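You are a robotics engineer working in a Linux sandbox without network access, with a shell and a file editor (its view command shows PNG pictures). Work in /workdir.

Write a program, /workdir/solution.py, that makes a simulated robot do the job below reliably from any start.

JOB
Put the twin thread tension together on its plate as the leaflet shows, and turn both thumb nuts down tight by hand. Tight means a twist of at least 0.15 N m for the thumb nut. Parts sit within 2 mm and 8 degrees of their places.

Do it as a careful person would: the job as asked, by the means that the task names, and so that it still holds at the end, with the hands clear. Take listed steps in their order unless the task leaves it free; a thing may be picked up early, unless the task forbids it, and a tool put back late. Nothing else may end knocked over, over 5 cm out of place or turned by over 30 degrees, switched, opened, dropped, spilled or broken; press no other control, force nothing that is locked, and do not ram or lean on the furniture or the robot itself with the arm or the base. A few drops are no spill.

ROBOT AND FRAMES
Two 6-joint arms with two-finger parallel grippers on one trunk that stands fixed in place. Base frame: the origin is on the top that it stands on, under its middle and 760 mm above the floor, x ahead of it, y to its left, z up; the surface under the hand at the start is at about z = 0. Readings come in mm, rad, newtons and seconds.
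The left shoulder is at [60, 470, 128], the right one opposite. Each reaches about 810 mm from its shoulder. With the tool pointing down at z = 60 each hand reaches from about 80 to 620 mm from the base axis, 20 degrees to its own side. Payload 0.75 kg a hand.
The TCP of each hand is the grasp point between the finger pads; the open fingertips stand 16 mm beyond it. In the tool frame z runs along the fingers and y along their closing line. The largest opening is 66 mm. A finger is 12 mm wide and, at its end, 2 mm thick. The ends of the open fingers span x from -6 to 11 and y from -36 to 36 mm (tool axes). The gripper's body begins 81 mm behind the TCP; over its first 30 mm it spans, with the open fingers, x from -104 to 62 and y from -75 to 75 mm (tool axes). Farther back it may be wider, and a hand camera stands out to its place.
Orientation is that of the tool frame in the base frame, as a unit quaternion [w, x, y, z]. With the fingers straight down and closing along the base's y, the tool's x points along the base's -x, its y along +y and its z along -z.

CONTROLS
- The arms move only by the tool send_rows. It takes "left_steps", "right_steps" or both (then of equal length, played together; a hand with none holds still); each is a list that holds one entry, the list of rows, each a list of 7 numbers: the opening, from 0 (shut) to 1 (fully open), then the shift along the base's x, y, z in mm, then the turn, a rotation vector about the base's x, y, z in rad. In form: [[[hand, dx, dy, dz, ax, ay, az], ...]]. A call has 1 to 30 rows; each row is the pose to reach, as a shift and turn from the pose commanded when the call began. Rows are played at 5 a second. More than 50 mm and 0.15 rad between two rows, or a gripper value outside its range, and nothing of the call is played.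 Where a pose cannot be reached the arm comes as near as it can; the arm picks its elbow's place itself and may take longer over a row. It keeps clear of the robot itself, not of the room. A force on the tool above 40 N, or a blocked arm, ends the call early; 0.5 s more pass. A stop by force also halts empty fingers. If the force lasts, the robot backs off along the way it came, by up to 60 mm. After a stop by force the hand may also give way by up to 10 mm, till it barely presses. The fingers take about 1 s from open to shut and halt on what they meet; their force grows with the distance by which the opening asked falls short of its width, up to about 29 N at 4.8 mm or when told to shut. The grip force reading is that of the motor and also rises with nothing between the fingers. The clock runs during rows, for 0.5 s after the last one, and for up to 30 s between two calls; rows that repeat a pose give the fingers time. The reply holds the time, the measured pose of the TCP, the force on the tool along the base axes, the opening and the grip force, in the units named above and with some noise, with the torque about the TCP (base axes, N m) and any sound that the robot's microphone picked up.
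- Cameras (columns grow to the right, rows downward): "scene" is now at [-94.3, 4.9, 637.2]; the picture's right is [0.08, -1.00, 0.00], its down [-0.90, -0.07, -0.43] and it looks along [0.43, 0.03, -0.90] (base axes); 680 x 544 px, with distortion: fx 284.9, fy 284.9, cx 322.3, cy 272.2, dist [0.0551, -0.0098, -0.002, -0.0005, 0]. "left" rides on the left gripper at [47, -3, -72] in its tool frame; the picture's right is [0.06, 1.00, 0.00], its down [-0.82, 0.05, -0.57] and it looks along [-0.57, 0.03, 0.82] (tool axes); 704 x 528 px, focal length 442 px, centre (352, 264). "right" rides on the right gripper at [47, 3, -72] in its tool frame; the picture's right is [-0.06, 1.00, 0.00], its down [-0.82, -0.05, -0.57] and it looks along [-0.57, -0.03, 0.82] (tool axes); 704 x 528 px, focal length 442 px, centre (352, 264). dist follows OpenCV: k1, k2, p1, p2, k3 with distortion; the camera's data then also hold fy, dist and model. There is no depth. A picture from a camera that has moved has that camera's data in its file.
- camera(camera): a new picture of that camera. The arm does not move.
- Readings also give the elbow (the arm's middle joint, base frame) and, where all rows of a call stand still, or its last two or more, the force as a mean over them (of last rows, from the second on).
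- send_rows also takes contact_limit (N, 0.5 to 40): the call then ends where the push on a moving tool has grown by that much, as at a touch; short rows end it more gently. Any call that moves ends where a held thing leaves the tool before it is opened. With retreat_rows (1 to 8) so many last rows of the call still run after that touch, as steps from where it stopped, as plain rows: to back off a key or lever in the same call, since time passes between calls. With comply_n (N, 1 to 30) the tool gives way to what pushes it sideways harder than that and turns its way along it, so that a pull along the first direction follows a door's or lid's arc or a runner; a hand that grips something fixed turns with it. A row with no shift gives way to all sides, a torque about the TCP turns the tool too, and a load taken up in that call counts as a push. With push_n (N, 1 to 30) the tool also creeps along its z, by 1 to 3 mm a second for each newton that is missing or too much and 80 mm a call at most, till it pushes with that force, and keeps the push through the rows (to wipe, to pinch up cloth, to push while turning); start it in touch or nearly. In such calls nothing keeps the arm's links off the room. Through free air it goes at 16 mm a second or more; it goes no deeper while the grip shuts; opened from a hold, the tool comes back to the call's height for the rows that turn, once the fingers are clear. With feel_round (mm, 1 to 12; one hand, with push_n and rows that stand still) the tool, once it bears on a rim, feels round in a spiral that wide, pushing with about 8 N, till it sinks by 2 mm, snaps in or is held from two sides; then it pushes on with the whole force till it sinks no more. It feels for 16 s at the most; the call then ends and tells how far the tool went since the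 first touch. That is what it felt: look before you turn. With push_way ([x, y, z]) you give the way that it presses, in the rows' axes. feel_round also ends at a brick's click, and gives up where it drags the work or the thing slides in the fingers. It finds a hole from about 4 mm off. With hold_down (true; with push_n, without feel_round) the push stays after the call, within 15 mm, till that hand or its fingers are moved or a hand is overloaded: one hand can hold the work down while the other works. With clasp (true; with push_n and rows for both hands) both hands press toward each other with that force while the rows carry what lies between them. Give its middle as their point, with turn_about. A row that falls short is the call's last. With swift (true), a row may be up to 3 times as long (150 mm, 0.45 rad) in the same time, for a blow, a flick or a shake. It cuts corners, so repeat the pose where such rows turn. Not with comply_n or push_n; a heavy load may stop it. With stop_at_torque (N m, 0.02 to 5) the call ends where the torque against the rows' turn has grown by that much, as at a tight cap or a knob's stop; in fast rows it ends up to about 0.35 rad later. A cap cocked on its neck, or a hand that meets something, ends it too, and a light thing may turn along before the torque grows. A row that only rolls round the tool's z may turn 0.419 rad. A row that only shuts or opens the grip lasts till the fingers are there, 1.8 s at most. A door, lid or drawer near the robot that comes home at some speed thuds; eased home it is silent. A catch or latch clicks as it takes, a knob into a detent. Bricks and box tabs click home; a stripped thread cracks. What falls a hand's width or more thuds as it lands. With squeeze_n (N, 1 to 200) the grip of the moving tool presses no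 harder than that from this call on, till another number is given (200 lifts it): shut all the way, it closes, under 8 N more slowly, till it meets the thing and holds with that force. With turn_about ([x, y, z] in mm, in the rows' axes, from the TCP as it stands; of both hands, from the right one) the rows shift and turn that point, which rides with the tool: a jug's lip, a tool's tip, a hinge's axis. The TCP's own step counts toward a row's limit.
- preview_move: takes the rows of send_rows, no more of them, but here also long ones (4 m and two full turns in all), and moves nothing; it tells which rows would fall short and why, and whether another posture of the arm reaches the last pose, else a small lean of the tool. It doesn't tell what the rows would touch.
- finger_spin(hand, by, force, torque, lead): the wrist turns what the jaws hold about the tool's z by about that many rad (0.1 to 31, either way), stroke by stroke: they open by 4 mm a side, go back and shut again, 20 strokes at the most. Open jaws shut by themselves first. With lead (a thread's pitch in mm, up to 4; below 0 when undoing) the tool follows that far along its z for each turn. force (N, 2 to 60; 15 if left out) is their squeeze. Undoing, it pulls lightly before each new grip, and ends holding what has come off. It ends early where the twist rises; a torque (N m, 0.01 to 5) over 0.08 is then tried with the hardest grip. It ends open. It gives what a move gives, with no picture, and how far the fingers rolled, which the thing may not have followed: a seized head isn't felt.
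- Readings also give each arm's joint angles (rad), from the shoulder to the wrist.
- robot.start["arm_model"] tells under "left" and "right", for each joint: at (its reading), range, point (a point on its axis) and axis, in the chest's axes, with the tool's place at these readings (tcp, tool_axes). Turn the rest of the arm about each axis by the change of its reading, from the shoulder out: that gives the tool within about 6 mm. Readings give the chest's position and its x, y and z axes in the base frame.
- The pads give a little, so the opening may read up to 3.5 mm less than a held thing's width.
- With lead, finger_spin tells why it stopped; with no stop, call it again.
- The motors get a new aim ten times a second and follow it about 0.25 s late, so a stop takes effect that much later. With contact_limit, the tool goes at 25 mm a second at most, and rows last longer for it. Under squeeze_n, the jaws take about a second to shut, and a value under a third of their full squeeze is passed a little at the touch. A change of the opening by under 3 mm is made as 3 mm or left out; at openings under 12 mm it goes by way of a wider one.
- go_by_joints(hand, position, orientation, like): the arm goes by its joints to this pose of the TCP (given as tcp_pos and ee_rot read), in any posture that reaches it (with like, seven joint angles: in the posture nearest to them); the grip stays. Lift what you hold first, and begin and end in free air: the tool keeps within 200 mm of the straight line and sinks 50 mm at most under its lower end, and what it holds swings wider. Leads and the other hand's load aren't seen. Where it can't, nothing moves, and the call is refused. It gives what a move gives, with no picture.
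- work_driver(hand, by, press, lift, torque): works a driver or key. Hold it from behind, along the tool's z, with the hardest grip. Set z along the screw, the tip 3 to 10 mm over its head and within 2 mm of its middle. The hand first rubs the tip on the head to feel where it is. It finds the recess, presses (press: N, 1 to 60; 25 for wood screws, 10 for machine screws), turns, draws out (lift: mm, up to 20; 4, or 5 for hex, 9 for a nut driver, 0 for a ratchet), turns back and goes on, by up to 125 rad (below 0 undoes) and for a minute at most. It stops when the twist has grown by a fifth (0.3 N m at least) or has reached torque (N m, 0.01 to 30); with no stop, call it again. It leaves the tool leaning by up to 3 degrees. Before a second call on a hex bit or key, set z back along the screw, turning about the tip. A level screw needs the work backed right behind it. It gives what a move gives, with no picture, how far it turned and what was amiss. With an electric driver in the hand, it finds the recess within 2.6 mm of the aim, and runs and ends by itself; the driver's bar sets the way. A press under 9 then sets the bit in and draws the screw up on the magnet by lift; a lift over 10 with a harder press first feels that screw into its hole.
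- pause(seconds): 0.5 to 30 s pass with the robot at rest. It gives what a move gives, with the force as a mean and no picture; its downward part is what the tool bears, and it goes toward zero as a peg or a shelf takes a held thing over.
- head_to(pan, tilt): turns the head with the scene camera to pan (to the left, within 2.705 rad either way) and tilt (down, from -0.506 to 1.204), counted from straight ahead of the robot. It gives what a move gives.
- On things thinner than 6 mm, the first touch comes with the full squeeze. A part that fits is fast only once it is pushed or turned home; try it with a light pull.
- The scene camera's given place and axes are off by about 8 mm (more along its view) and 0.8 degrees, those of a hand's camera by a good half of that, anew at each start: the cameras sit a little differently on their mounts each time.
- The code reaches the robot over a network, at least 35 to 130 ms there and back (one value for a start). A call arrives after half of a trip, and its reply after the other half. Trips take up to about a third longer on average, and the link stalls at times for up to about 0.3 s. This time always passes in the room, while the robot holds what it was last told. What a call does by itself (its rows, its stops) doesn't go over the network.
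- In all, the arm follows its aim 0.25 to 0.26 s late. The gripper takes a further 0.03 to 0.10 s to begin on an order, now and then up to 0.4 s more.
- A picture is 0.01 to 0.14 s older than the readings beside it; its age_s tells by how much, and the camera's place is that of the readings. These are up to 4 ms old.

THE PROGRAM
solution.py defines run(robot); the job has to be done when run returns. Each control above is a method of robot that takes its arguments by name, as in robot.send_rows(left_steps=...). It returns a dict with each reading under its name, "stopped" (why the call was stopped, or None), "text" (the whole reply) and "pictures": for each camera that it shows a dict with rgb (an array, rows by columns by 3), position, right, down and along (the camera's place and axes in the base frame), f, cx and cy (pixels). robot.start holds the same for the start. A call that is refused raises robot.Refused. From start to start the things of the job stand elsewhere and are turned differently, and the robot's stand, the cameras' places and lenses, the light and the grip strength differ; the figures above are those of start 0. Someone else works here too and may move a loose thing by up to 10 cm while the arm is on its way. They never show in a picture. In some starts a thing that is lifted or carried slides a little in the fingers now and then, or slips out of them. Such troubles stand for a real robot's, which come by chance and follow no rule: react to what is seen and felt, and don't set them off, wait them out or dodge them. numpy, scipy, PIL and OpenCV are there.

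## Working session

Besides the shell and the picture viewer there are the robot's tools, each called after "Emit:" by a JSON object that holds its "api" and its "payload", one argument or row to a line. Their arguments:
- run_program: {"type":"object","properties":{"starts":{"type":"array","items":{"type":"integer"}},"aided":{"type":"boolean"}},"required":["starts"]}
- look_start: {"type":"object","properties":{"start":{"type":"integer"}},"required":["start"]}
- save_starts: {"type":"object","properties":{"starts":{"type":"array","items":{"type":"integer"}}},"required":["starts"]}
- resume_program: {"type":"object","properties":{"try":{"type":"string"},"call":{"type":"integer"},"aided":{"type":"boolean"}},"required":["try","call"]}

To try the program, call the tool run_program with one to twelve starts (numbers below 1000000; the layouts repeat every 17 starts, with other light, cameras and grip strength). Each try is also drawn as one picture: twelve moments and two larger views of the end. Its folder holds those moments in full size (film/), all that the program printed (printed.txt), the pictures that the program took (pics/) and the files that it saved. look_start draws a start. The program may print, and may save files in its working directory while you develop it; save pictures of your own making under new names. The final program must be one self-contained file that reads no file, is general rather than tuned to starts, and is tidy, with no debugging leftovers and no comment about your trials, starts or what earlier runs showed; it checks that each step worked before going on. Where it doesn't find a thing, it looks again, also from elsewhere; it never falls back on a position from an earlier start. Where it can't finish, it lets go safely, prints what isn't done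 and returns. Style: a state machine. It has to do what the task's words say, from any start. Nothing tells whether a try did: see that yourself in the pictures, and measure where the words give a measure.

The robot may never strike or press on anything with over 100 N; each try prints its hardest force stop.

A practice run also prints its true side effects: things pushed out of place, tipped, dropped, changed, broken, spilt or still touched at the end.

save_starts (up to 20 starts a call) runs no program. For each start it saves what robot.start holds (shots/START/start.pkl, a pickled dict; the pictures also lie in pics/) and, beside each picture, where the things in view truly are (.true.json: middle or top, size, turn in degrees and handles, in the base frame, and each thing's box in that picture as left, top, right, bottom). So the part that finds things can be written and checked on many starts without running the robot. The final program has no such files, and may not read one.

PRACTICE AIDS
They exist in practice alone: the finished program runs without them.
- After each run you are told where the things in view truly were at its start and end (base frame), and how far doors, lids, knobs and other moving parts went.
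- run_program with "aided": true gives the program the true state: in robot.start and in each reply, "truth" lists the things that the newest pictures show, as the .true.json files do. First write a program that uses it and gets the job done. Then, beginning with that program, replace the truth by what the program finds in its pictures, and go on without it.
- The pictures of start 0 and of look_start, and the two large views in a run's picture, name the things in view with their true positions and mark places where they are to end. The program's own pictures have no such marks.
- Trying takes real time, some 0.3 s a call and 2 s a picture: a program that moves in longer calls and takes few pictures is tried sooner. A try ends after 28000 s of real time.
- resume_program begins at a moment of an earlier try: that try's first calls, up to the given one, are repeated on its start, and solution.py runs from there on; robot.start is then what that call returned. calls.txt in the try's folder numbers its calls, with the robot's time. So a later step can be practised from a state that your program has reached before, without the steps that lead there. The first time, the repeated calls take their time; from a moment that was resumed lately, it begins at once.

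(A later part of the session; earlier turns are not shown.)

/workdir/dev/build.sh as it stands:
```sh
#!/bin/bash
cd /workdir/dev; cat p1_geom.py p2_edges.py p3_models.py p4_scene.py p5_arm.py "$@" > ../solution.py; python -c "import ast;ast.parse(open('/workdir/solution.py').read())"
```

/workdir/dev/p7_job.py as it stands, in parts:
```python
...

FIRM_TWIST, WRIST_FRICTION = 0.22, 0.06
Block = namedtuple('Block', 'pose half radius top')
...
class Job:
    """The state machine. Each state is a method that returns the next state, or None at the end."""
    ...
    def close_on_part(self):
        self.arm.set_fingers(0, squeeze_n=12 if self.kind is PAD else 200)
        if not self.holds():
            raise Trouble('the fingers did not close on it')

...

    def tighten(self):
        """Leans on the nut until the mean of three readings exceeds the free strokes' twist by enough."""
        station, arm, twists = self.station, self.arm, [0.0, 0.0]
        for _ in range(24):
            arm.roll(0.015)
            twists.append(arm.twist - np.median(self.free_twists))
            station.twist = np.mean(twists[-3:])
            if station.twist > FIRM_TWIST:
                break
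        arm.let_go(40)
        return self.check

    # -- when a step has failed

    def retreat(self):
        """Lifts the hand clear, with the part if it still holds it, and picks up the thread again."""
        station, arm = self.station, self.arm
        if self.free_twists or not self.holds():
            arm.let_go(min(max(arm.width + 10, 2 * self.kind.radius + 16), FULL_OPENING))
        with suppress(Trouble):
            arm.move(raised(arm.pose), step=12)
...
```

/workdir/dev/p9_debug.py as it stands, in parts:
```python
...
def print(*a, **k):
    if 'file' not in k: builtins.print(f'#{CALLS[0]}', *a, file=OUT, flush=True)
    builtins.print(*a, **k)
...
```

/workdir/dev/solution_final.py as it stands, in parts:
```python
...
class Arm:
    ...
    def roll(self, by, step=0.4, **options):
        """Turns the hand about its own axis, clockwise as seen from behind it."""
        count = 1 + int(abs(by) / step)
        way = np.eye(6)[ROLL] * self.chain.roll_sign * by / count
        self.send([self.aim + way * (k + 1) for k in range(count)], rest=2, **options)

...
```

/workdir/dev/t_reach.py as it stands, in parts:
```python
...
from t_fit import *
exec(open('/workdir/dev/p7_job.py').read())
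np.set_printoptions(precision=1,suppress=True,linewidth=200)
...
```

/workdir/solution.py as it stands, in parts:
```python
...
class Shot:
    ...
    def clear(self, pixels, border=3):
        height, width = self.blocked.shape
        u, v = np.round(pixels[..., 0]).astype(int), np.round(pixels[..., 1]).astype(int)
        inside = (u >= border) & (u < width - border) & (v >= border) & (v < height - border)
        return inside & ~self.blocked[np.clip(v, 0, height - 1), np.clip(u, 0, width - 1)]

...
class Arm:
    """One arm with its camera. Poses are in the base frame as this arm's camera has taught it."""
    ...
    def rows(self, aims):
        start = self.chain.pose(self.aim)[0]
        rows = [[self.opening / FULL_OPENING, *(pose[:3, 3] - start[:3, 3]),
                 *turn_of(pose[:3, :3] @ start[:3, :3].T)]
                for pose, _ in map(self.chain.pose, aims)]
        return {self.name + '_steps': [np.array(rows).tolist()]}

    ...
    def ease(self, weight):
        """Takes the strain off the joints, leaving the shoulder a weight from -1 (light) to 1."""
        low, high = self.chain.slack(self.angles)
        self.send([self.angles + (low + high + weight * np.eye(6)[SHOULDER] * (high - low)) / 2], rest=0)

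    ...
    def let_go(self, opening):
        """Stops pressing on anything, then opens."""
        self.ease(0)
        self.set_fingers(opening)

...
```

Emit:
{"api": "run_program", "payload": {
  "starts": [119,120,121,122,123],
  "aided": false
}}

```text
start 119: the program ran to its end; ended at 1012 s after 579 calls; force stops 0; side effects: none; picture: runs/036_start119/film.png
truly, at the start (base frame, mm): felt pad middle [163.0, 237.0, 24.0], turned -92.0 degrees; tension disc middle [165.0, 307.0, 24.0], turned -92.0 degrees; tension disc middle [233.0, 235.0, 24.0], turned -92.0 degrees; tension spring middle [235.0, 305.0, 33.0], turned -92.0 degrees; felt pad middle [263.0, -183.0, 24.0], turned -76.0 degrees; tension disc middle [178.0, -133.0, 24.0], turned -76.0 degrees; tension disc middle [246.0, -115.0, 24.0], turned -76.0 degrees; tension spring middle [195.0, -200.0, 33.0], turned -76.0 degrees; thumb nut middle [133.0, 111.0, 8.0], turned 0.0 degrees; thumb nut middle [153.0, -292.0, 8.0], turned 61.0 degrees; leaflet middle [457.0, 20.0, 133.0], turned -99.0 degrees; peg board middle [220.0, -158.0, 14.0], turned -76.0 degrees; peg board middle [199.0, 271.0, 14.0], turned -92.0 degrees
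truly, at the end (base frame, mm): felt pad middle [230.0, 66.0, 48.0], turned 47.0 degrees; tension disc middle [230.0, 66.0, 56.0], turned -43.0 degrees; tension disc middle [230.0, 66.0, 52.0], turned 6.0 degrees; tension spring middle [230.0, 66.0, 69.0], turned 26.0 degrees; felt pad middle [230.0, -6.0, 48.0], turned -167.0 degrees; tension disc middle [229.0, -6.0, 56.0], turned -137.0 degrees; tension disc middle [230.0, -6.0, 52.0], turned 131.0 degrees; tension spring middle [230.0, -6.0, 69.0], turned -98.0 degrees; thumb nut middle [230.0, 66.0, 87.0], turned 93.0 degrees; thumb nut middle [230.0, -6.0, 87.0], turned -23.0 degrees; peg board middle [199.0, 271.0, 14.0], turned -92.0 degrees; peg board middle [220.0, -159.0, 14.0], turned -76.0 degrees; large red heel lift middle [187.0, -630.0, 23.0], turned -90.0 degrees; leaflet middle [399.0, -640.0, 133.0], turned -90.0 degrees; lift board middle [188.0, -720.0, 10.0], turned -90.0 degrees; leaflet middle [457.0, 20.0, 133.0], turned -99.0 degrees
Done: the nuts are tight at 0.23 and 0.22 N m.

start 120: the program ran to its end; ended at 1026 s after 576 calls; force stops 0; side effects: none; picture: runs/036_start120/film.png
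truly, at the start (base frame, mm): felt pad middle [82.0, 133.0, 24.0], turned -119.0 degrees; tension disc middle [117.0, 194.0, 24.0], turned -119.0 degrees; tension disc middle [144.0, 99.0, 24.0], turned -119.0 degrees; tension spring middle [178.0, 160.0, 33.0], turned -119.0 degrees; felt pad middle [193.0, -280.0, 24.0], turned -97.0 degrees; tension disc middle [132.0, -202.0, 24.0], turned -97.0 degrees; tension disc middle [202.0, -211.0, 24.0], turned -97.0 degrees; tension spring middle [124.0, -272.0, 33.0], turned -97.0 degrees; thumb nut middle [154.0, 27.0, 8.0], turned -90.0 degrees; thumb nut middle [286.0, -247.0, 8.0], turned 2.0 degrees; leaflet middle [478.0, 22.0, 133.0], turned -81.0 degrees; peg board middle [163.0, -241.0, 14.0], turned -97.0 degrees; peg board middle [130.0, 146.0, 14.0], turned -119.0 degrees
truly, at the end (base frame, mm): felt pad middle [230.0, 16.0, 48.0], turned -94.0 degrees; tension disc middle [230.0, 16.0, 56.0], turned -42.0 degrees; tension disc middle [230.0, 16.0, 52.0], turned -43.0 degrees; tension spring middle [230.0, 16.0, 69.0], turned -84.0 degrees; felt pad middle [230.0, -56.0, 48.0], turned -135.0 degrees; tension disc middle [230.0, -56.0, 56.0], turned 134.0 degrees; tension disc middle [230.0, -56.0, 52.0], turned -135.0 degrees; tension spring middle [230.0, -56.0, 69.0], turned -179.0 degrees; thumb nut middle [230.0, 16.0, 87.0], turned -101.0 degrees; thumb nut middle [230.0, -56.0, 87.0], turned 108.0 degrees; peg board middle [163.0, -241.0, 14.0], turned -97.0 degrees; peg board middle [130.0, 146.0, 14.0], turned -119.0 degrees; large red heel lift middle [187.0, -680.0, 23.0], turned -90.0 degrees; leaflet middle [399.0, -690.0, 133.0], turned -90.0 degrees; large brown heel lift middle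 [185.0, -770.0, 23.0], turned -90.0 degrees; lift board middle [188.0, -770.0, 10.0], turned -90.0 degrees
Done: the nuts are tight at 0.24 and 0.23 N m.

start 121: the program ran to its end; ended at 1022 s after 598 calls; force stops 0; side effects: none; picture: runs/036_start121/film.png
truly, at the start (base frame, mm): felt pad middle [227.0, 137.0, 24.0], turned -84.0 degrees; tension disc middle [221.0, 207.0, 24.0], turned -84.0 degrees; tension disc middle [297.0, 144.0, 24.0], turned -84.0 degrees; tension spring middle [290.0, 213.0, 33.0], turned -84.0 degrees; felt pad middle [306.0, -341.0, 24.0], turned -99.0 degrees; tension disc middle [249.0, -260.0, 24.0], turned -99.0 degrees; tension disc middle [318.0, -272.0, 24.0], turned -99.0 degrees; tension spring middle [237.0, -329.0, 33.0], turned -99.0 degrees; thumb nut middle [77.0, 86.0, 8.0], turned 87.0 degrees; thumb nut middle [187.0, -410.0, 8.0], turned -47.0 degrees; leaflet middle [497.0, 4.0, 133.0], turned -80.0 degrees; peg board middle [278.0, -300.0, 14.0], turned -99.0 degrees; peg board middle [259.0, 175.0, 14.0], turned -84.0 degrees
truly, at the end (base frame, mm): felt pad middle [280.0, -34.0, 48.0], turned 40.0 degrees; tension disc middle [280.0, -34.0, 56.0], turned 34.0 degrees; tension disc middle [280.0, -34.0, 52.0], turned 5.0 degrees; tension spring middle [280.0, -34.0, 69.0], turned 0.0 degrees; felt pad middle [280.0, -106.0, 48.0], turned 171.0 degrees; tension disc middle [280.0, -106.0, 56.0], turned -133.0 degrees; tension disc middle [280.0, -106.0, 52.0], turned 169.0 degrees; tension spring middle [280.0, -106.0, 69.0], turned -100.0 degrees; thumb nut middle [280.0, -34.0, 87.0], turned 10.0 degrees; thumb nut middle [280.0, -106.0, 87.0], turned -94.0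 degrees; peg board middle [278.0, -300.0, 14.0], turned -99.0 degrees; peg board middle [260.0, 174.0, 14.0], turned -85.0 degrees; large red heel lift middle [237.0, -730.0, 23.0], turned -90.0 degrees; leaflet middle [449.0, -740.0, 133.0], turned -90.0 degrees
Done: the nuts are tight at 0.23 and 0.25 N m.

start 122: the program ran to its end; ended at 1149 s after 618 calls; force stops 1, the hardest at 40 N; side effects: none; picture: runs/036_start122/film.png
truly, at the start (base frame, mm): felt pad middle [216.0, 261.0, 24.0], turned -90.0 degrees; tension disc middle [216.0, 331.0, 24.0], turned -90.0 degrees; tension disc middle [286.0, 260.0, 24.0], turned -90.0 degrees; tension spring middle [286.0, 330.0, 33.0], turned -90.0 degrees; felt pad middle [287.0, -158.0, 24.0], turned -101.0 degrees; tension disc middle [232.0, -75.0, 24.0], turned -101.0 degrees; tension disc middle [301.0, -89.0, 24.0], turned -101.0 degrees; tension spring middle [218.0, -144.0, 33.0], turned -101.0 degrees; thumb nut middle [305.0, 90.0, 8.0], turned -7.0 degrees; thumb nut middle [142.0, -218.0, 8.0], turned 68.0 degrees; peg board middle [260.0, -117.0, 14.0], turned -101.0 degrees; leaflet middle [496.0, 93.0, 133.0], turned -96.0 degrees; peg board middle [251.0, 295.0, 14.0], turned -90.0 degrees
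truly, at the end (base frame, mm): felt pad middle [231.0, 116.0, 48.0], turned 47.0 degrees; tension disc middle [230.0, 116.0, 56.0], turned -83.0 degrees; tension disc middle [230.0, 116.0, 52.0], turned 5.0 degrees; tension spring middle [230.0, 116.0, 69.0], turned 2.0 degrees; felt pad middle [230.0, 44.0, 48.0], turned 170.0 degrees; tension disc middle [230.0, 43.0, 56.0], turned 134.0 degrees; tension disc middle [230.0, 44.0, 52.0], turned 165.0 degrees; tension spring middle [230.0, 44.0, 69.0], turned -170.0 degrees; thumb nut middle [230.0, 116.0, 87.0], turned 38.0 degrees; thumb nut middle [230.0, 44.0, 87.0], turned -45.0 degrees; peg board middle [251.0, 296.0, 14.0], turned -90.0 degrees; large red heel lift middle [187.0, -580.0, 23.0], turned -90.0 degrees; leaflet middle [399.0, -590.0, 133.0], turned -90.0 degrees; peg board middle [260.0, -115.0, 14.0], turned -102.0 degrees; large brown heel lift middle [185.0, -670.0, 23.0], turned -90.0 degrees; lift board middle [188.0, -670.0, 10.0], turned -90.0 degrees
left thumb nut: it is not where it was expected
right thumb nut: the right arm was stopped: stopped in row 8 (right hand): the force on the tool passed its limit at 40 N (the readings are from after the stop); the commanded pose is now the measured one
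right thumb nut: it is not home
Done: the nuts are tight at 0.24 and 0.23 N m.

start 123: the program ran to its end; ended at 1109 s after 643 calls; force stops 0; side effects: none; picture: runs/036_start123/film.png
truly, at the start (base frame, mm): felt pad middle [138.0, 235.0, 24.0], turned -98.0 degrees; tension disc middle [148.0, 304.0, 24.0], turned -98.0 degrees; tension disc middle [207.0, 225.0, 24.0], turned -98.0 degrees; tension spring middle [217.0, 294.0, 33.0], turned -98.0 degrees; felt pad middle [205.0, -195.0, 24.0], turned -129.0 degrees; tension disc middle [195.0, -97.0, 24.0], turned -129.0 degrees; tension disc middle [249.0, -141.0, 24.0], turned -129.0 degrees; tension spring middle [151.0, -152.0, 33.0], turned -129.0 degrees; thumb nut middle [183.0, 79.0, 8.0], turned -88.0 degrees; thumb nut middle [248.0, -397.0, 8.0], turned -97.0 degrees; leaflet middle [537.0, -21.0, 133.0], turned -77.0 degrees; peg board middle [200.0, -146.0, 14.0], turned -129.0 degrees; peg board middle [178.0, 265.0, 14.0], turned -98.0 degrees
truly, at the end (base frame, mm): felt pad middle [280.0, 65.0, 48.0], turned -42.0 degrees; tension disc middle [280.0, 66.0, 56.0], turned -40.0 degrees; tension disc middle [280.0, 66.0, 52.0], turned -42.0 degrees; tension spring middle [281.0, 66.0, 69.0], turned -85.0 degrees; felt pad middle [280.0, -6.0, 48.0], turned -137.0 degrees; tension disc middle [280.0, -6.0, 56.0], turned 133.0 degrees; tension disc middle [280.0, -6.0, 52.0], turned -137.0 degrees; tension spring middle [280.0, -6.0, 69.0], turned 152.0 degrees; thumb nut middle [280.0, 66.0, 87.0], turned 18.0 degrees; thumb nut middle [280.0, -6.0, 87.0], turned -145.0 degrees; peg board middle [178.0, 265.0, 14.0], turned -98.0 degrees; peg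 board middle [200.0, -146.0, 14.0], turned -128.0 degrees; large red heel lift middle [237.0, -630.0, 23.0], turned -90.0 degrees; leaflet middle [449.0, -640.0, 133.0], turned -90.0 degrees; large brown heel lift middle [235.0, -720.0, 23.0], turned -90.0 degrees; lift board middle [238.0, -720.0, 10.0], turned -90.0 degrees
left thumb nut: it is not home
left thumb nut: it is not home
Done: the nuts are tight at 0.28 and 0.23 N m.
```

```bash
cd /workdir && for s in 98 99; do echo == $s; grep -E "go_by_joints|head_to" runs/035_start$s/calls.txt | awk '{printf "%s:%s ", $1, substr($4,1,4)}'; echo; done
```

```text
== 98
1:go_b 2:go_b 5:head 41:head 84:head 116:head 146:head 177:head 208:head 239:head 270:head 408:go_b 412:head 451:go_b 574:go_b 
== 99
1:go_b 2:go_b 5:head 47:head 86:head 120:head 153:head 194:head 223:head 261:head 299:head 316:go_b 319:head 452:go_b 456:head 502:go_b 626:go_b 
```

```bash
cd /workdir && python - <<'EOF'
import glob
for run in ('036_start122','036_start123','035_start98','035_start99'):
    L=[l.split() for l in open(f'runs/{run}/calls.txt')]
    code={'send_rows':'s','camera':'C','preview_move':'p','head_to':'H','go_by_joints':'G'}
    out='';
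    for l in L:
        n=int(l[0])
        if n<265: continue
        c=code.get(l[3],'?'); out+=(f' [{n}]' if c in 'HG' else '')+c
    print(run,out,'\n')
EOF
```

```text
036_start122 CsCsCsCsCssssCs [280]HCpsCpsCpsCsss [294]Gss [297]HCpsCpsCpsCpsCpsCsCsssssCssCsCsCsCssCsssssssssCssssssCssssssCssssssCssssssCssssssCssssssCssssssCsssssssCsssssssCssssssCssssssCssssssssssss [435]GsCs [439]HCpsCpsCpsCssCsssssCssCsssCsCsCsCsCsCsCssCsssssssssCssssssssCssssssssssssCssssssssCssssssCssssssssssssCssssssssssCsssssssss [562]Gs [564]GsCssCsssssssCsssssssCsssssssCsssssssCsssssssssssss [615]GsCs 

036_start123 CssCsssssCsCsCsCsCsCssssCs [291]HCpsCpsCpsCsCssssCsssCsCsCsCsCssCsssssssCssssssCssssssCssssssCssssssCssssssCssssssssCssssssCssssssCssssssCssssssCssssssCssssssssssssssssssssssssssssssss [443]GsCssCsssssssssssssssssssssssssssssssssss [484]GsCssCssssssssssssss [504]GsCs [508]HCpsCpsCpsCsCsssCssCsCsCsCssCsssssssCssssssCssssssCssssssCssssssCsssssssCsssssssssCsssssssCssssssCssssssCssssssCssssssCsssssssssssss [640]GsCs 

035_start98 sssCs [270]HCpsCpsCpsCsCssssCsssCsCsCsCsCssCsssssssCsssssssCssssssCssssssCsssssssCsssssssCssssssCssssssCsssssssCsssssssCsssssssCssssssCssssssssssssss [408]GsCs [412]HCpsCpsCpsCsCsssCssCsCsCsCsCsCsCsCsCsCs [451]GsCsCsCsCsCsCssCssssssssCssssssCssssssCssssssCssssssssCssssssCsssssssCsssssssCsssssssCsssssssCsssssssCssssssCssssssssssssss [574]GsCs 

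035_start99 psCsCsssCssCsCsCsCsCsCsCsCsCssssCs [299]HCpsCpsCpssCsCsss [316]Gss [319]HCpsCpsCpssCsCssssssssCsssCsCsCsCssCsssssssCssssssCssssssCssssssCssssssCssssssCssssssCsssssssCssssssCssssssCssssssCssssssCsssssssssss [452]GsCs [456]HCpsCpsCpsCssCsssssCssCsCsCsCsCsCsCsCsCsCsCsCs [502]GsCsCsCsCsCsCsCssCsssssssCssssssCssssssCsssssssCsssssssCssssssCsssssssCssssssCsssssssCsssssssCsssssssCsssssssCssssssssssssss [626]GsCs 
```

```bash
cd /workdir && python - <<'EOF'
import glob,cv2,numpy as np
def pics(run,lo,hi,cam=None):
    fs=sorted(glob.glob(f'runs/{run}/pics/*.png'),key=lambda f:int(f.split('/')[-1].split('_')[0]))
    return [f for f in fs if lo<=int(f.split('/')[-1].split('_')[0])<=hi and (cam is None or cam in f.split('/')[-1])]
def sheet(fs,name,cols=4):
    T=[]
    for f in fs:
        im=cv2.resize(cv2.imread(f),(400,300)); cv2.putText(im,f.split('/')[1][4:]+' '+f.split('/')[-1][:-4],(5,18),0,0.55,(0,255,255),2); T.append(im)
    while len(T)%cols: T.append(T[0]*0)
    cv2.imwrite(name,np.vstack([np.hstack(T[i:i+cols]) for i in range(0,len(T),cols)]))
a=pics('036_start122',486,570); print(a)
b=pics('036_start122',285,293)
sheet(a[-8:]+b[-2:]+pics('035_start99',306,315)[-2:],'dev/v1.png')
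c=pics('035_start98',438,450); d=pics('035_start99',488,501)
sheet(c[-4:]+d[-4:],'dev/v2.png')
EOF
sed -n 545,566p runs/036_start122/calls.txt | tr '\n' ';'
```

```text
['runs/036_start122/pics/487_left.png', 'runs/036_start122/pics/490_scene.png', 'runs/036_start122/pics/493_right.png', 'runs/036_start122/pics/496_right.png', 'runs/036_start122/pics/499_right.png', 'runs/036_start122/pics/502_right.png', 'runs/036_start122/pics/509_right.png', 'runs/036_start122/pics/512_right.png', 'runs/036_start122/pics/516_right.png', 'runs/036_start122/pics/518_right.png', 'runs/036_start122/pics/520_right.png', 'runs/036_start122/pics/522_right.png', 'runs/036_start122/pics/524_right.png', 'runs/036_start122/pics/526_right.png', 'runs/036_start122/pics/528_right.png', 'runs/036_start122/pics/531_right.png', 'runs/036_start122/pics/542_right.png', 'runs/036_start122/pics/551_right.png', 'runs/036_start122/pics/564_right.png']
545 1013.3 s send_rows;546 1014.0 s send_rows;547 1015.8 s send_rows;548 1017.8 s send_rows;549 1020.4 s send_rows;550 1023.0 s send_rows;551 1024.7 s send_rows;552 1024.8 s camera;553 1026.7 s send_rows;554 1028.1 s send_rows;555 1029.0 s send_rows;556 1030.8 s send_rows;557 1032.6 s send_rows;558 1035.1 s send_rows;559 1035.9 s send_rows;560 1038.7 s send_rows;561 1040.2 s send_rows;562 1041.0 s go_by_joints;563 1042.2 s send_rows;564 1043.0 s go_by_joints;565 1047.8 s send_rows;566 1047.8 s camera;
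```

View /workdir/dev/v1.png

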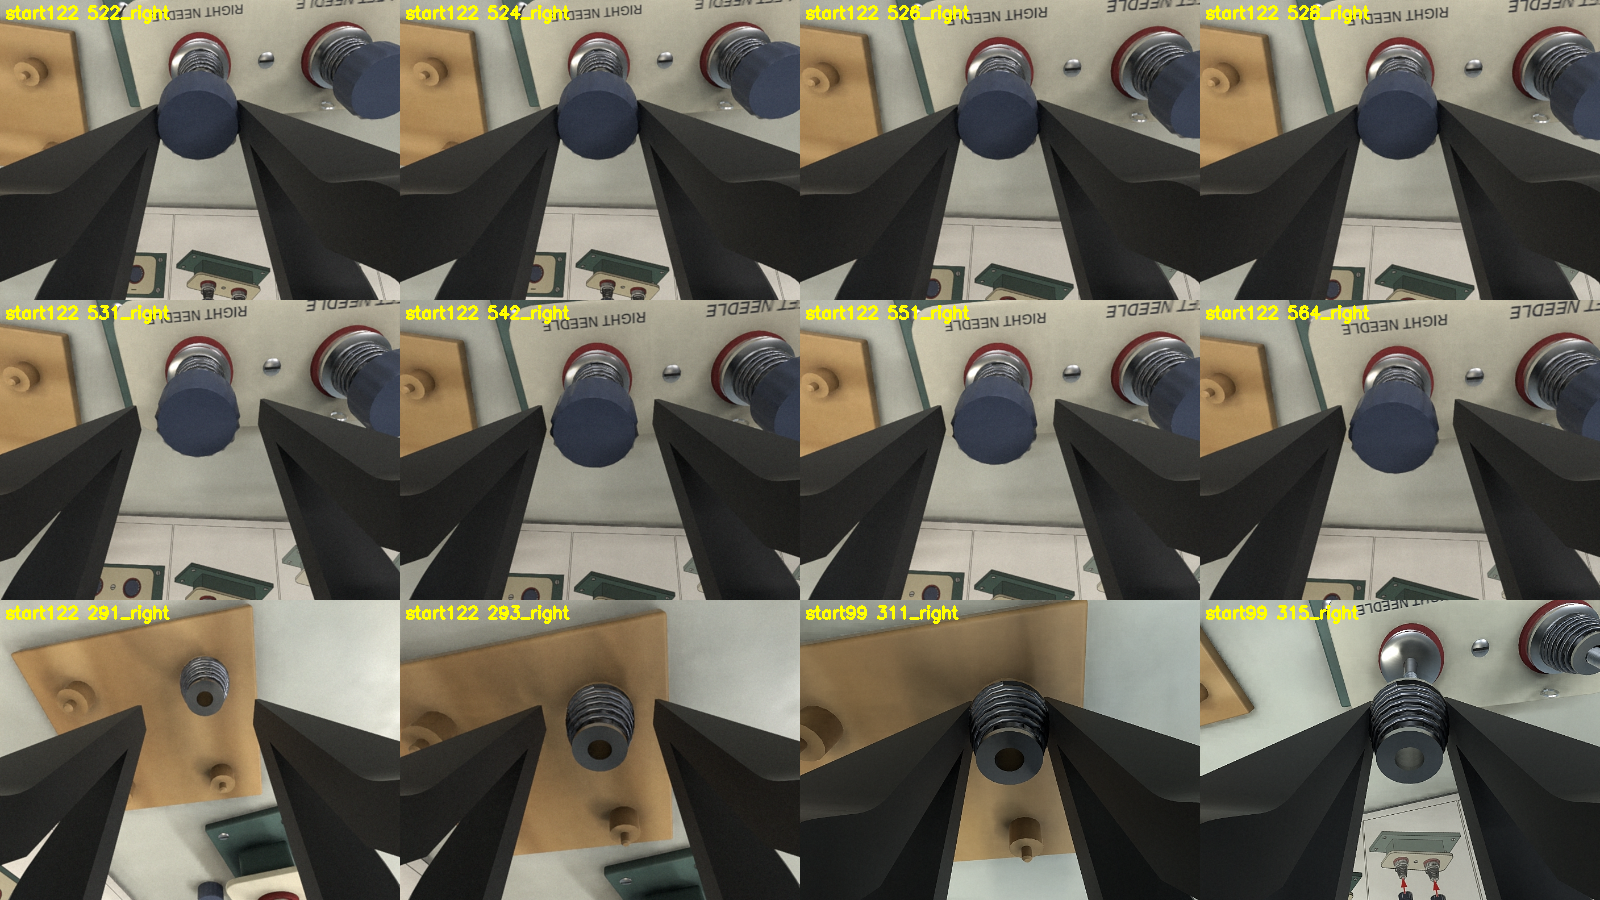

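View /workdir/dev/v2.png

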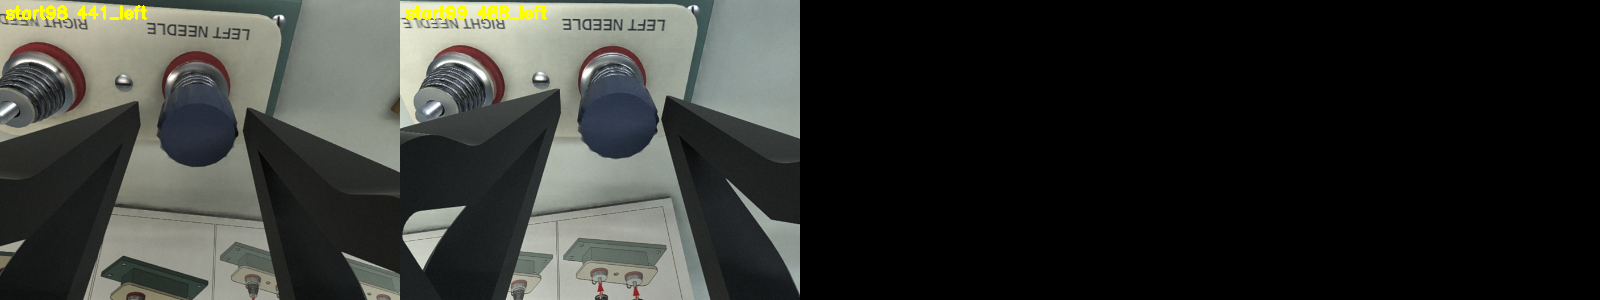

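```bash
cd /workdir && cat > dev/sheet_calls.py <<'EOF'
import glob,cv2,numpy as np
def pics(run,lo,hi):
    fs=sorted(glob.glob(f'runs/{run}/pics/*.png'),key=lambda f:int(f.split('/')[-1].split('_')[0]))[3:]
    cams=[int(l.split()[0]) for l in open(f'runs/{run}/calls.txt') if 'camera' in l]
    assert len(fs)==len(cams)
    return [(c,f) for c,f in zip(cams,fs) if lo<=c<=hi]
def sheet(fs,name,cols=4):
    T=[]
    for c,f in fs:
        im=cv2.resize(cv2.imread(f),(400,300)); cv2.putText(im,f.split('/')[1][4:]+f' call {c}',(5,18),0,0.55,(0,255,255),2); T.append(im)
    while len(T)%cols: T.append(T[0]*0)
    cv2.imwrite(name,np.vstack([np.hstack(T[i:i+cols]) for i in range(0,len(T),cols)]))
EOF
python - <<'EOF'
import sys; sys.path.insert(0,'/workdir/dev')
from sheet_calls import *
sheet(pics('036_start122',520,567)[-4:]+pics('036_start122',285,293)[-2:]+pics('035_start99',306,315)[-2:]+pics('035_start98',438,450)[-2:]+pics('035_start99',488,501)[-2:],'dev/v1.png')
EOF
```

```text
(no output)
```

View /workdir/dev/v1.png

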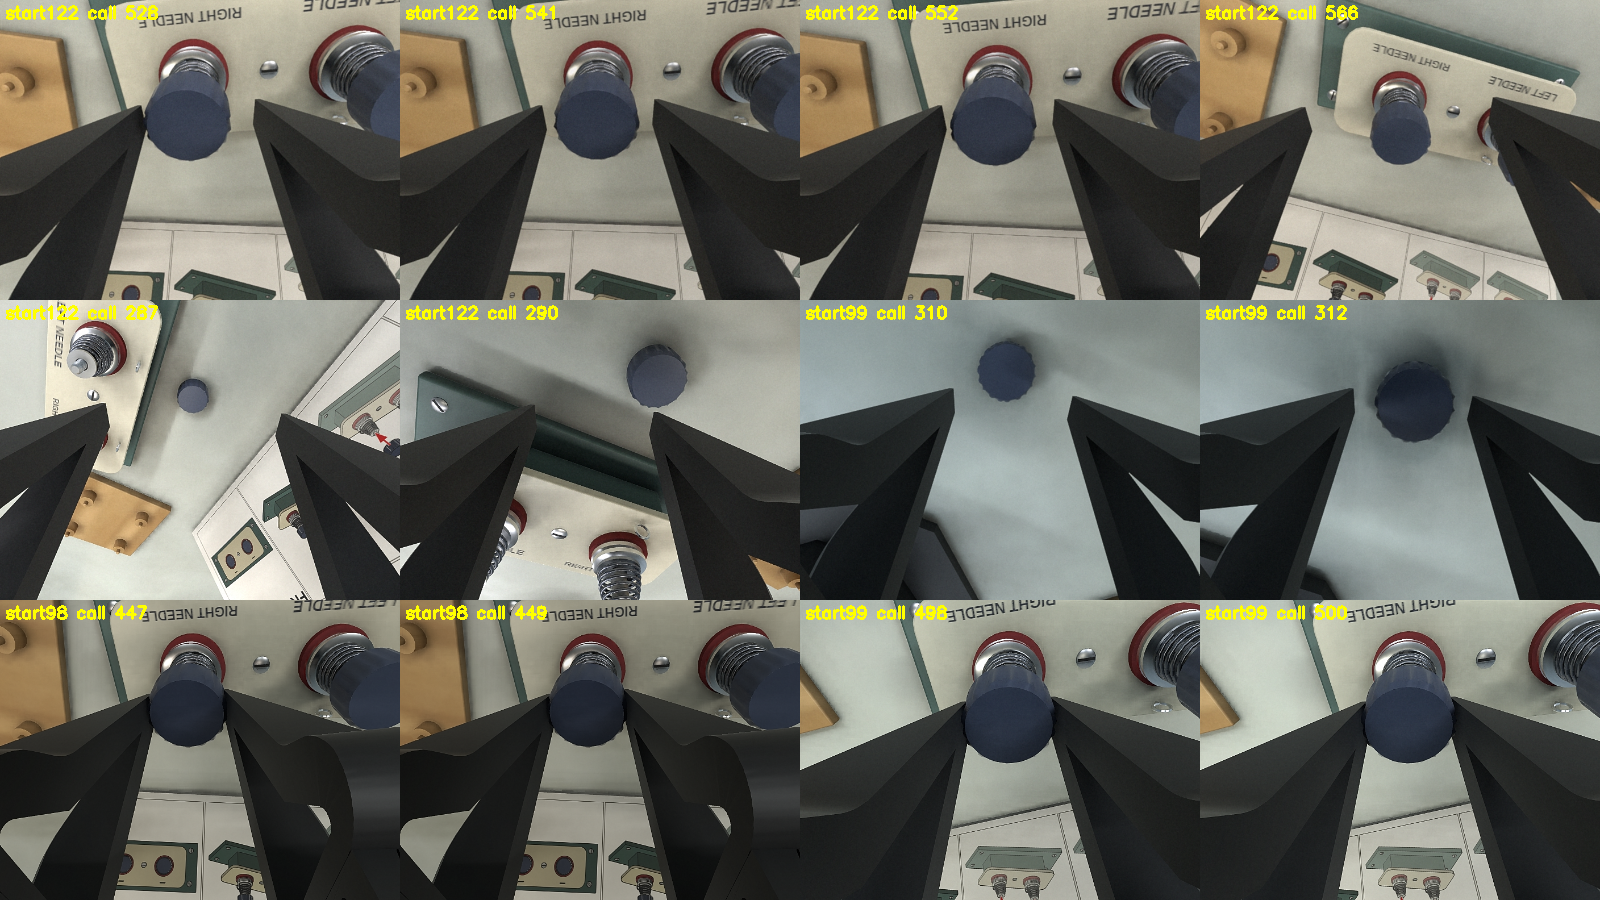

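```bash
cd /workdir && cmp solution.py dev/solution_final.py && sed -n 620,629p runs/035_start99/calls.txt | tr '\n' ';' && cat > dev/diag3.py <<'EOF'
import numpy as np
from scipy.spatial.transform import Rotation
def tw(r):
    R = Rotation.from_quat(np.roll(r['right_ee_rot'], -1)).as_matrix()
    return -R[:, 2] @ r['right_wrist_torque'], R
def nut(robot):
    r = robot.camera(camera='right')
    return min([x for x in r['truth'] if 'nut' in x['name']], key=lambda x: x['centre'][1])['yaw']
def run(robot):
    z = tw(robot.start)[1][:, 2]
    print('width', robot.start['right_gripper_width'], 'nut', nut(robot))
    robot.send_rows(right_steps=[[[0.6, 0, 0, 0, *(z * -0.3).tolist()]] * 4])
    free = [tw(robot.send_rows(right_steps=[[[0.6, 0, 0, 0, *(z * 0.015).tolist()]] * 3]))[0] for _ in range(14)][2:]
    print('open hand, same steps: %.3f' % np.mean(free))
    robot.send_rows(right_steps=[[[0] * 7] * 6], squeeze_n=200)
    for k in range(9):
        ts = [tw(robot.send_rows(right_steps=[[[0, 0, 0, 0, *(z * 0.008).tolist()]] * 3]))[0] for _ in range(4)]
        print(k, 'net %.3f' % (np.mean(ts) - np.mean(free)), 'nut', nut(robot))
EOF
cp dev/diag3.py solution.py
```

```text
620 1180.0 s send_rows;621 1181.2 s send_rows;622 1182.4 s send_rows;623 1183.2 s send_rows;624 1185.0 s send_rows;625 1186.9 s send_rows;626 1187.8 s go_by_joints;627 1191.2 s send_rows;628 1191.3 s camera;629 1197.1 s send_rows;
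```

Emit:
{"api": "resume_program", "payload": {
  "try": "035_start99",
  "call": 624,
  "aided": true
}}

```text
start 99: the program ran to its end; ended at 1251 s after 62 calls; force stops 0; side effects: tension nut1 is still touched; picture: runs/037_start99/film.png
truly, at the start (base frame, mm): felt pad middle [50.0, 235.0, 24.0], turned -129.0 degrees; tension disc middle [94.0, 289.0, 24.0], turned -129.0 degrees; tension disc middle [104.0, 191.0, 24.0], turned -129.0 degrees; tension spring middle [149.0, 245.0, 33.0], turned -129.0 degrees; felt pad middle [249.0, -237.0, 24.0], turned -83.0 degrees; tension disc middle [171.0, -176.0, 24.0], turned -83.0 degrees; tension disc middle [240.0, -168.0, 24.0], turned -83.0 degrees; tension spring middle [179.0, -246.0, 33.0], turned -83.0 degrees; thumb nut middle [274.0, 430.0, 8.0], turned 49.0 degrees; thumb nut middle [165.0, -346.0, 8.0], turned 169.0 degrees; leaflet middle [399.0, -640.0, 133.0], turned -90.0 degrees; peg board middle [99.0, 240.0, 14.0], turned -129.0 degrees; large red heel lift middle [187.0, -630.0, 23.0], turned -90.0 degrees; large brown heel lift middle [185.0, -720.0, 23.0], turned -90.0 degrees; lift board middle [188.0, -720.0, 10.0], turned -90.0 degrees; peg board middle [210.0, -207.0, 14.0], turned -83.0 degrees
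truly, at the end (base frame, mm): felt pad middle [230.0, 66.0, 48.0], turned -47.0 degrees; tension disc middle [230.0, 66.0, 56.0], turned -46.0 degrees; tension spring middle [230.0, 66.0, 69.0], turned -140.0 degrees; felt pad middle [230.0, -6.0, 48.0], turned 173.0 degrees; tension disc middle [230.0, -6.0, 56.0], turned -141.0 degrees; tension disc middle [230.0, -6.0, 52.0], turned 174.0 degrees; tension spring middle [230.0, -5.0, 69.0], turned -167.0 degrees; thumb nut middle [230.0, 66.0, 87.0], turned 176.0 degrees; thumb nut middle [230.0, -6.0, 87.0], turned 79.0 degrees; peg board middle [210.0, -207.0, 14.0], turned -83.0 degrees; leaflet middle [489.0, -60.0, 133.0], turned -79.0 degrees; peg board middle [99.0, 241.0, 14.0], turned -129.0 degrees
width 40.0 nut 88.0
open hand, same steps: 0.018
0 net 0.063 nut 88.0
1 net 0.119 nut 88.0
2 net 0.172 nut 87.0
3 net 0.189 nut 86.0
4 net 0.217 nut 85.0
5 net 0.225 nut 84.0
6 net 0.256 nut 82.0
7 net 0.261 nut 81.0
8 net 0.283 nut 79.0
```

```bash
cd /workdir && cp dev/solution_final.py solution.py && md5sum solution.py runs/036_start123/solution.py runs/035_start90/solution.py
```

```text
9057b98ec39c2259f7c739ee7fe04d19  solution.py
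9057b98ec39c2259f7c739ee7fe04d19  runs/036_start123/solution.py
9057b98ec39c2259f7c739ee7fe04d19  runs/035_start90/solution.py
```

```bash
cd /workdir && cp dev/p7_job.py dev/p7_job.9057.bak && python - <<'EOF'
p='dev/p7_job.py'; s=open(p).read()
old=s[s.index('    def tighten(self):'):s.index('    # -- when a step has failed')]
new='''    def tighten(self):
        """Grips the nut anew, free of the stroke's strain, and leans on it for the full twist.

        The twist counts as a mean of three readings, less that of the free strokes."""
        station, arm = self.station, self.arm
        arm.let_go(40)
        self.close_on_part()
        arm.ease(0.2)
        station.twist, readings = 0.0, [0.0, 0.0]
        for _ in range(26):
            arm.roll(0.02)
            readings.append(arm.twist - np.median(self.free_twists))
            station.twist = max(station.twist, np.mean(readings[-3:]))
            if station.twist > FULL_TWIST:
                break
        arm.let_go(40)
        return self.check

'''
s=s.replace(old,new).replace('FIRM_TWIST, WRIST_FRICTION = 0.22, 0.06','FIRM_TWIST, FULL_TWIST, WRIST_FRICTION = 0.22, 0.27, 0.06')
open(p,'w').write(s)
EOF
cat > dev/x4.py <<'EOF'


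# test hook: log the tightening, then re-grip and measure where the nut really starts to move
OUT4 = open('twist.txt', 'w')
_tighten, _roll = Job.tighten, Arm.roll
SEEN = []
def roll(self, by, *a, **k):
    _roll(self, by, *a, **k); SEEN.append((self.twist, np.array(self.reply[self.name + '_wrist_force'])))
Arm.roll = roll
def tighten(self):
    SEEN.clear(); nxt = _tighten(self); arm, st = self.arm, self.station
    base = np.median(self.free_twists)
    print(st.name, 'RUN twist %.3f base %.3f steps %d' % (st.twist, base, len(SEEN)), np.round([s[0] - base for s in SEEN], 2).tolist(), 'F', np.round(np.mean([s[1] for s in SEEN], 0), 1), file=OUT4, flush=True)
    if st.twist < FIRM_TWIST:
        return nxt
    def nut():
        nuts = [x for x in self.robot.camera(camera=arm.name)['truth'] if 'nut' in x['name'] and x['centre'][2] > 60]
        return max(nuts, key=lambda x: st.side * x['centre'][1])['yaw']
    first = nut(); arm.roll(-0.45); SEEN.clear()
    for _ in range(12): arm.roll(0.015)
    free = np.mean([s[0] for s in SEEN[2:]]); self.close_on_part(); arm.ease(0.2); rows = []
    for _ in range(9):
        SEEN.clear()
        for _ in range(4): arm.roll(0.008)
        rows.append((round(np.mean([s[0] for s in SEEN]) - free, 3), int((first - nut() + 180) % 360 - 180)))
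        if rows[-1][1] >= 5: break
    print(st.name, 'AFTER free %.3f' % free, [(float(a), b) for a, b in rows], file=OUT4, flush=True)
    arm.let_go(40)
    return nxt
Job.tighten = tighten
EOF
dev/build.sh p7_job.py x4.py && md5sum solution.py
```

```text
996fd0a52d325e96bb2a4a7e33fdf6f8  solution.py
```

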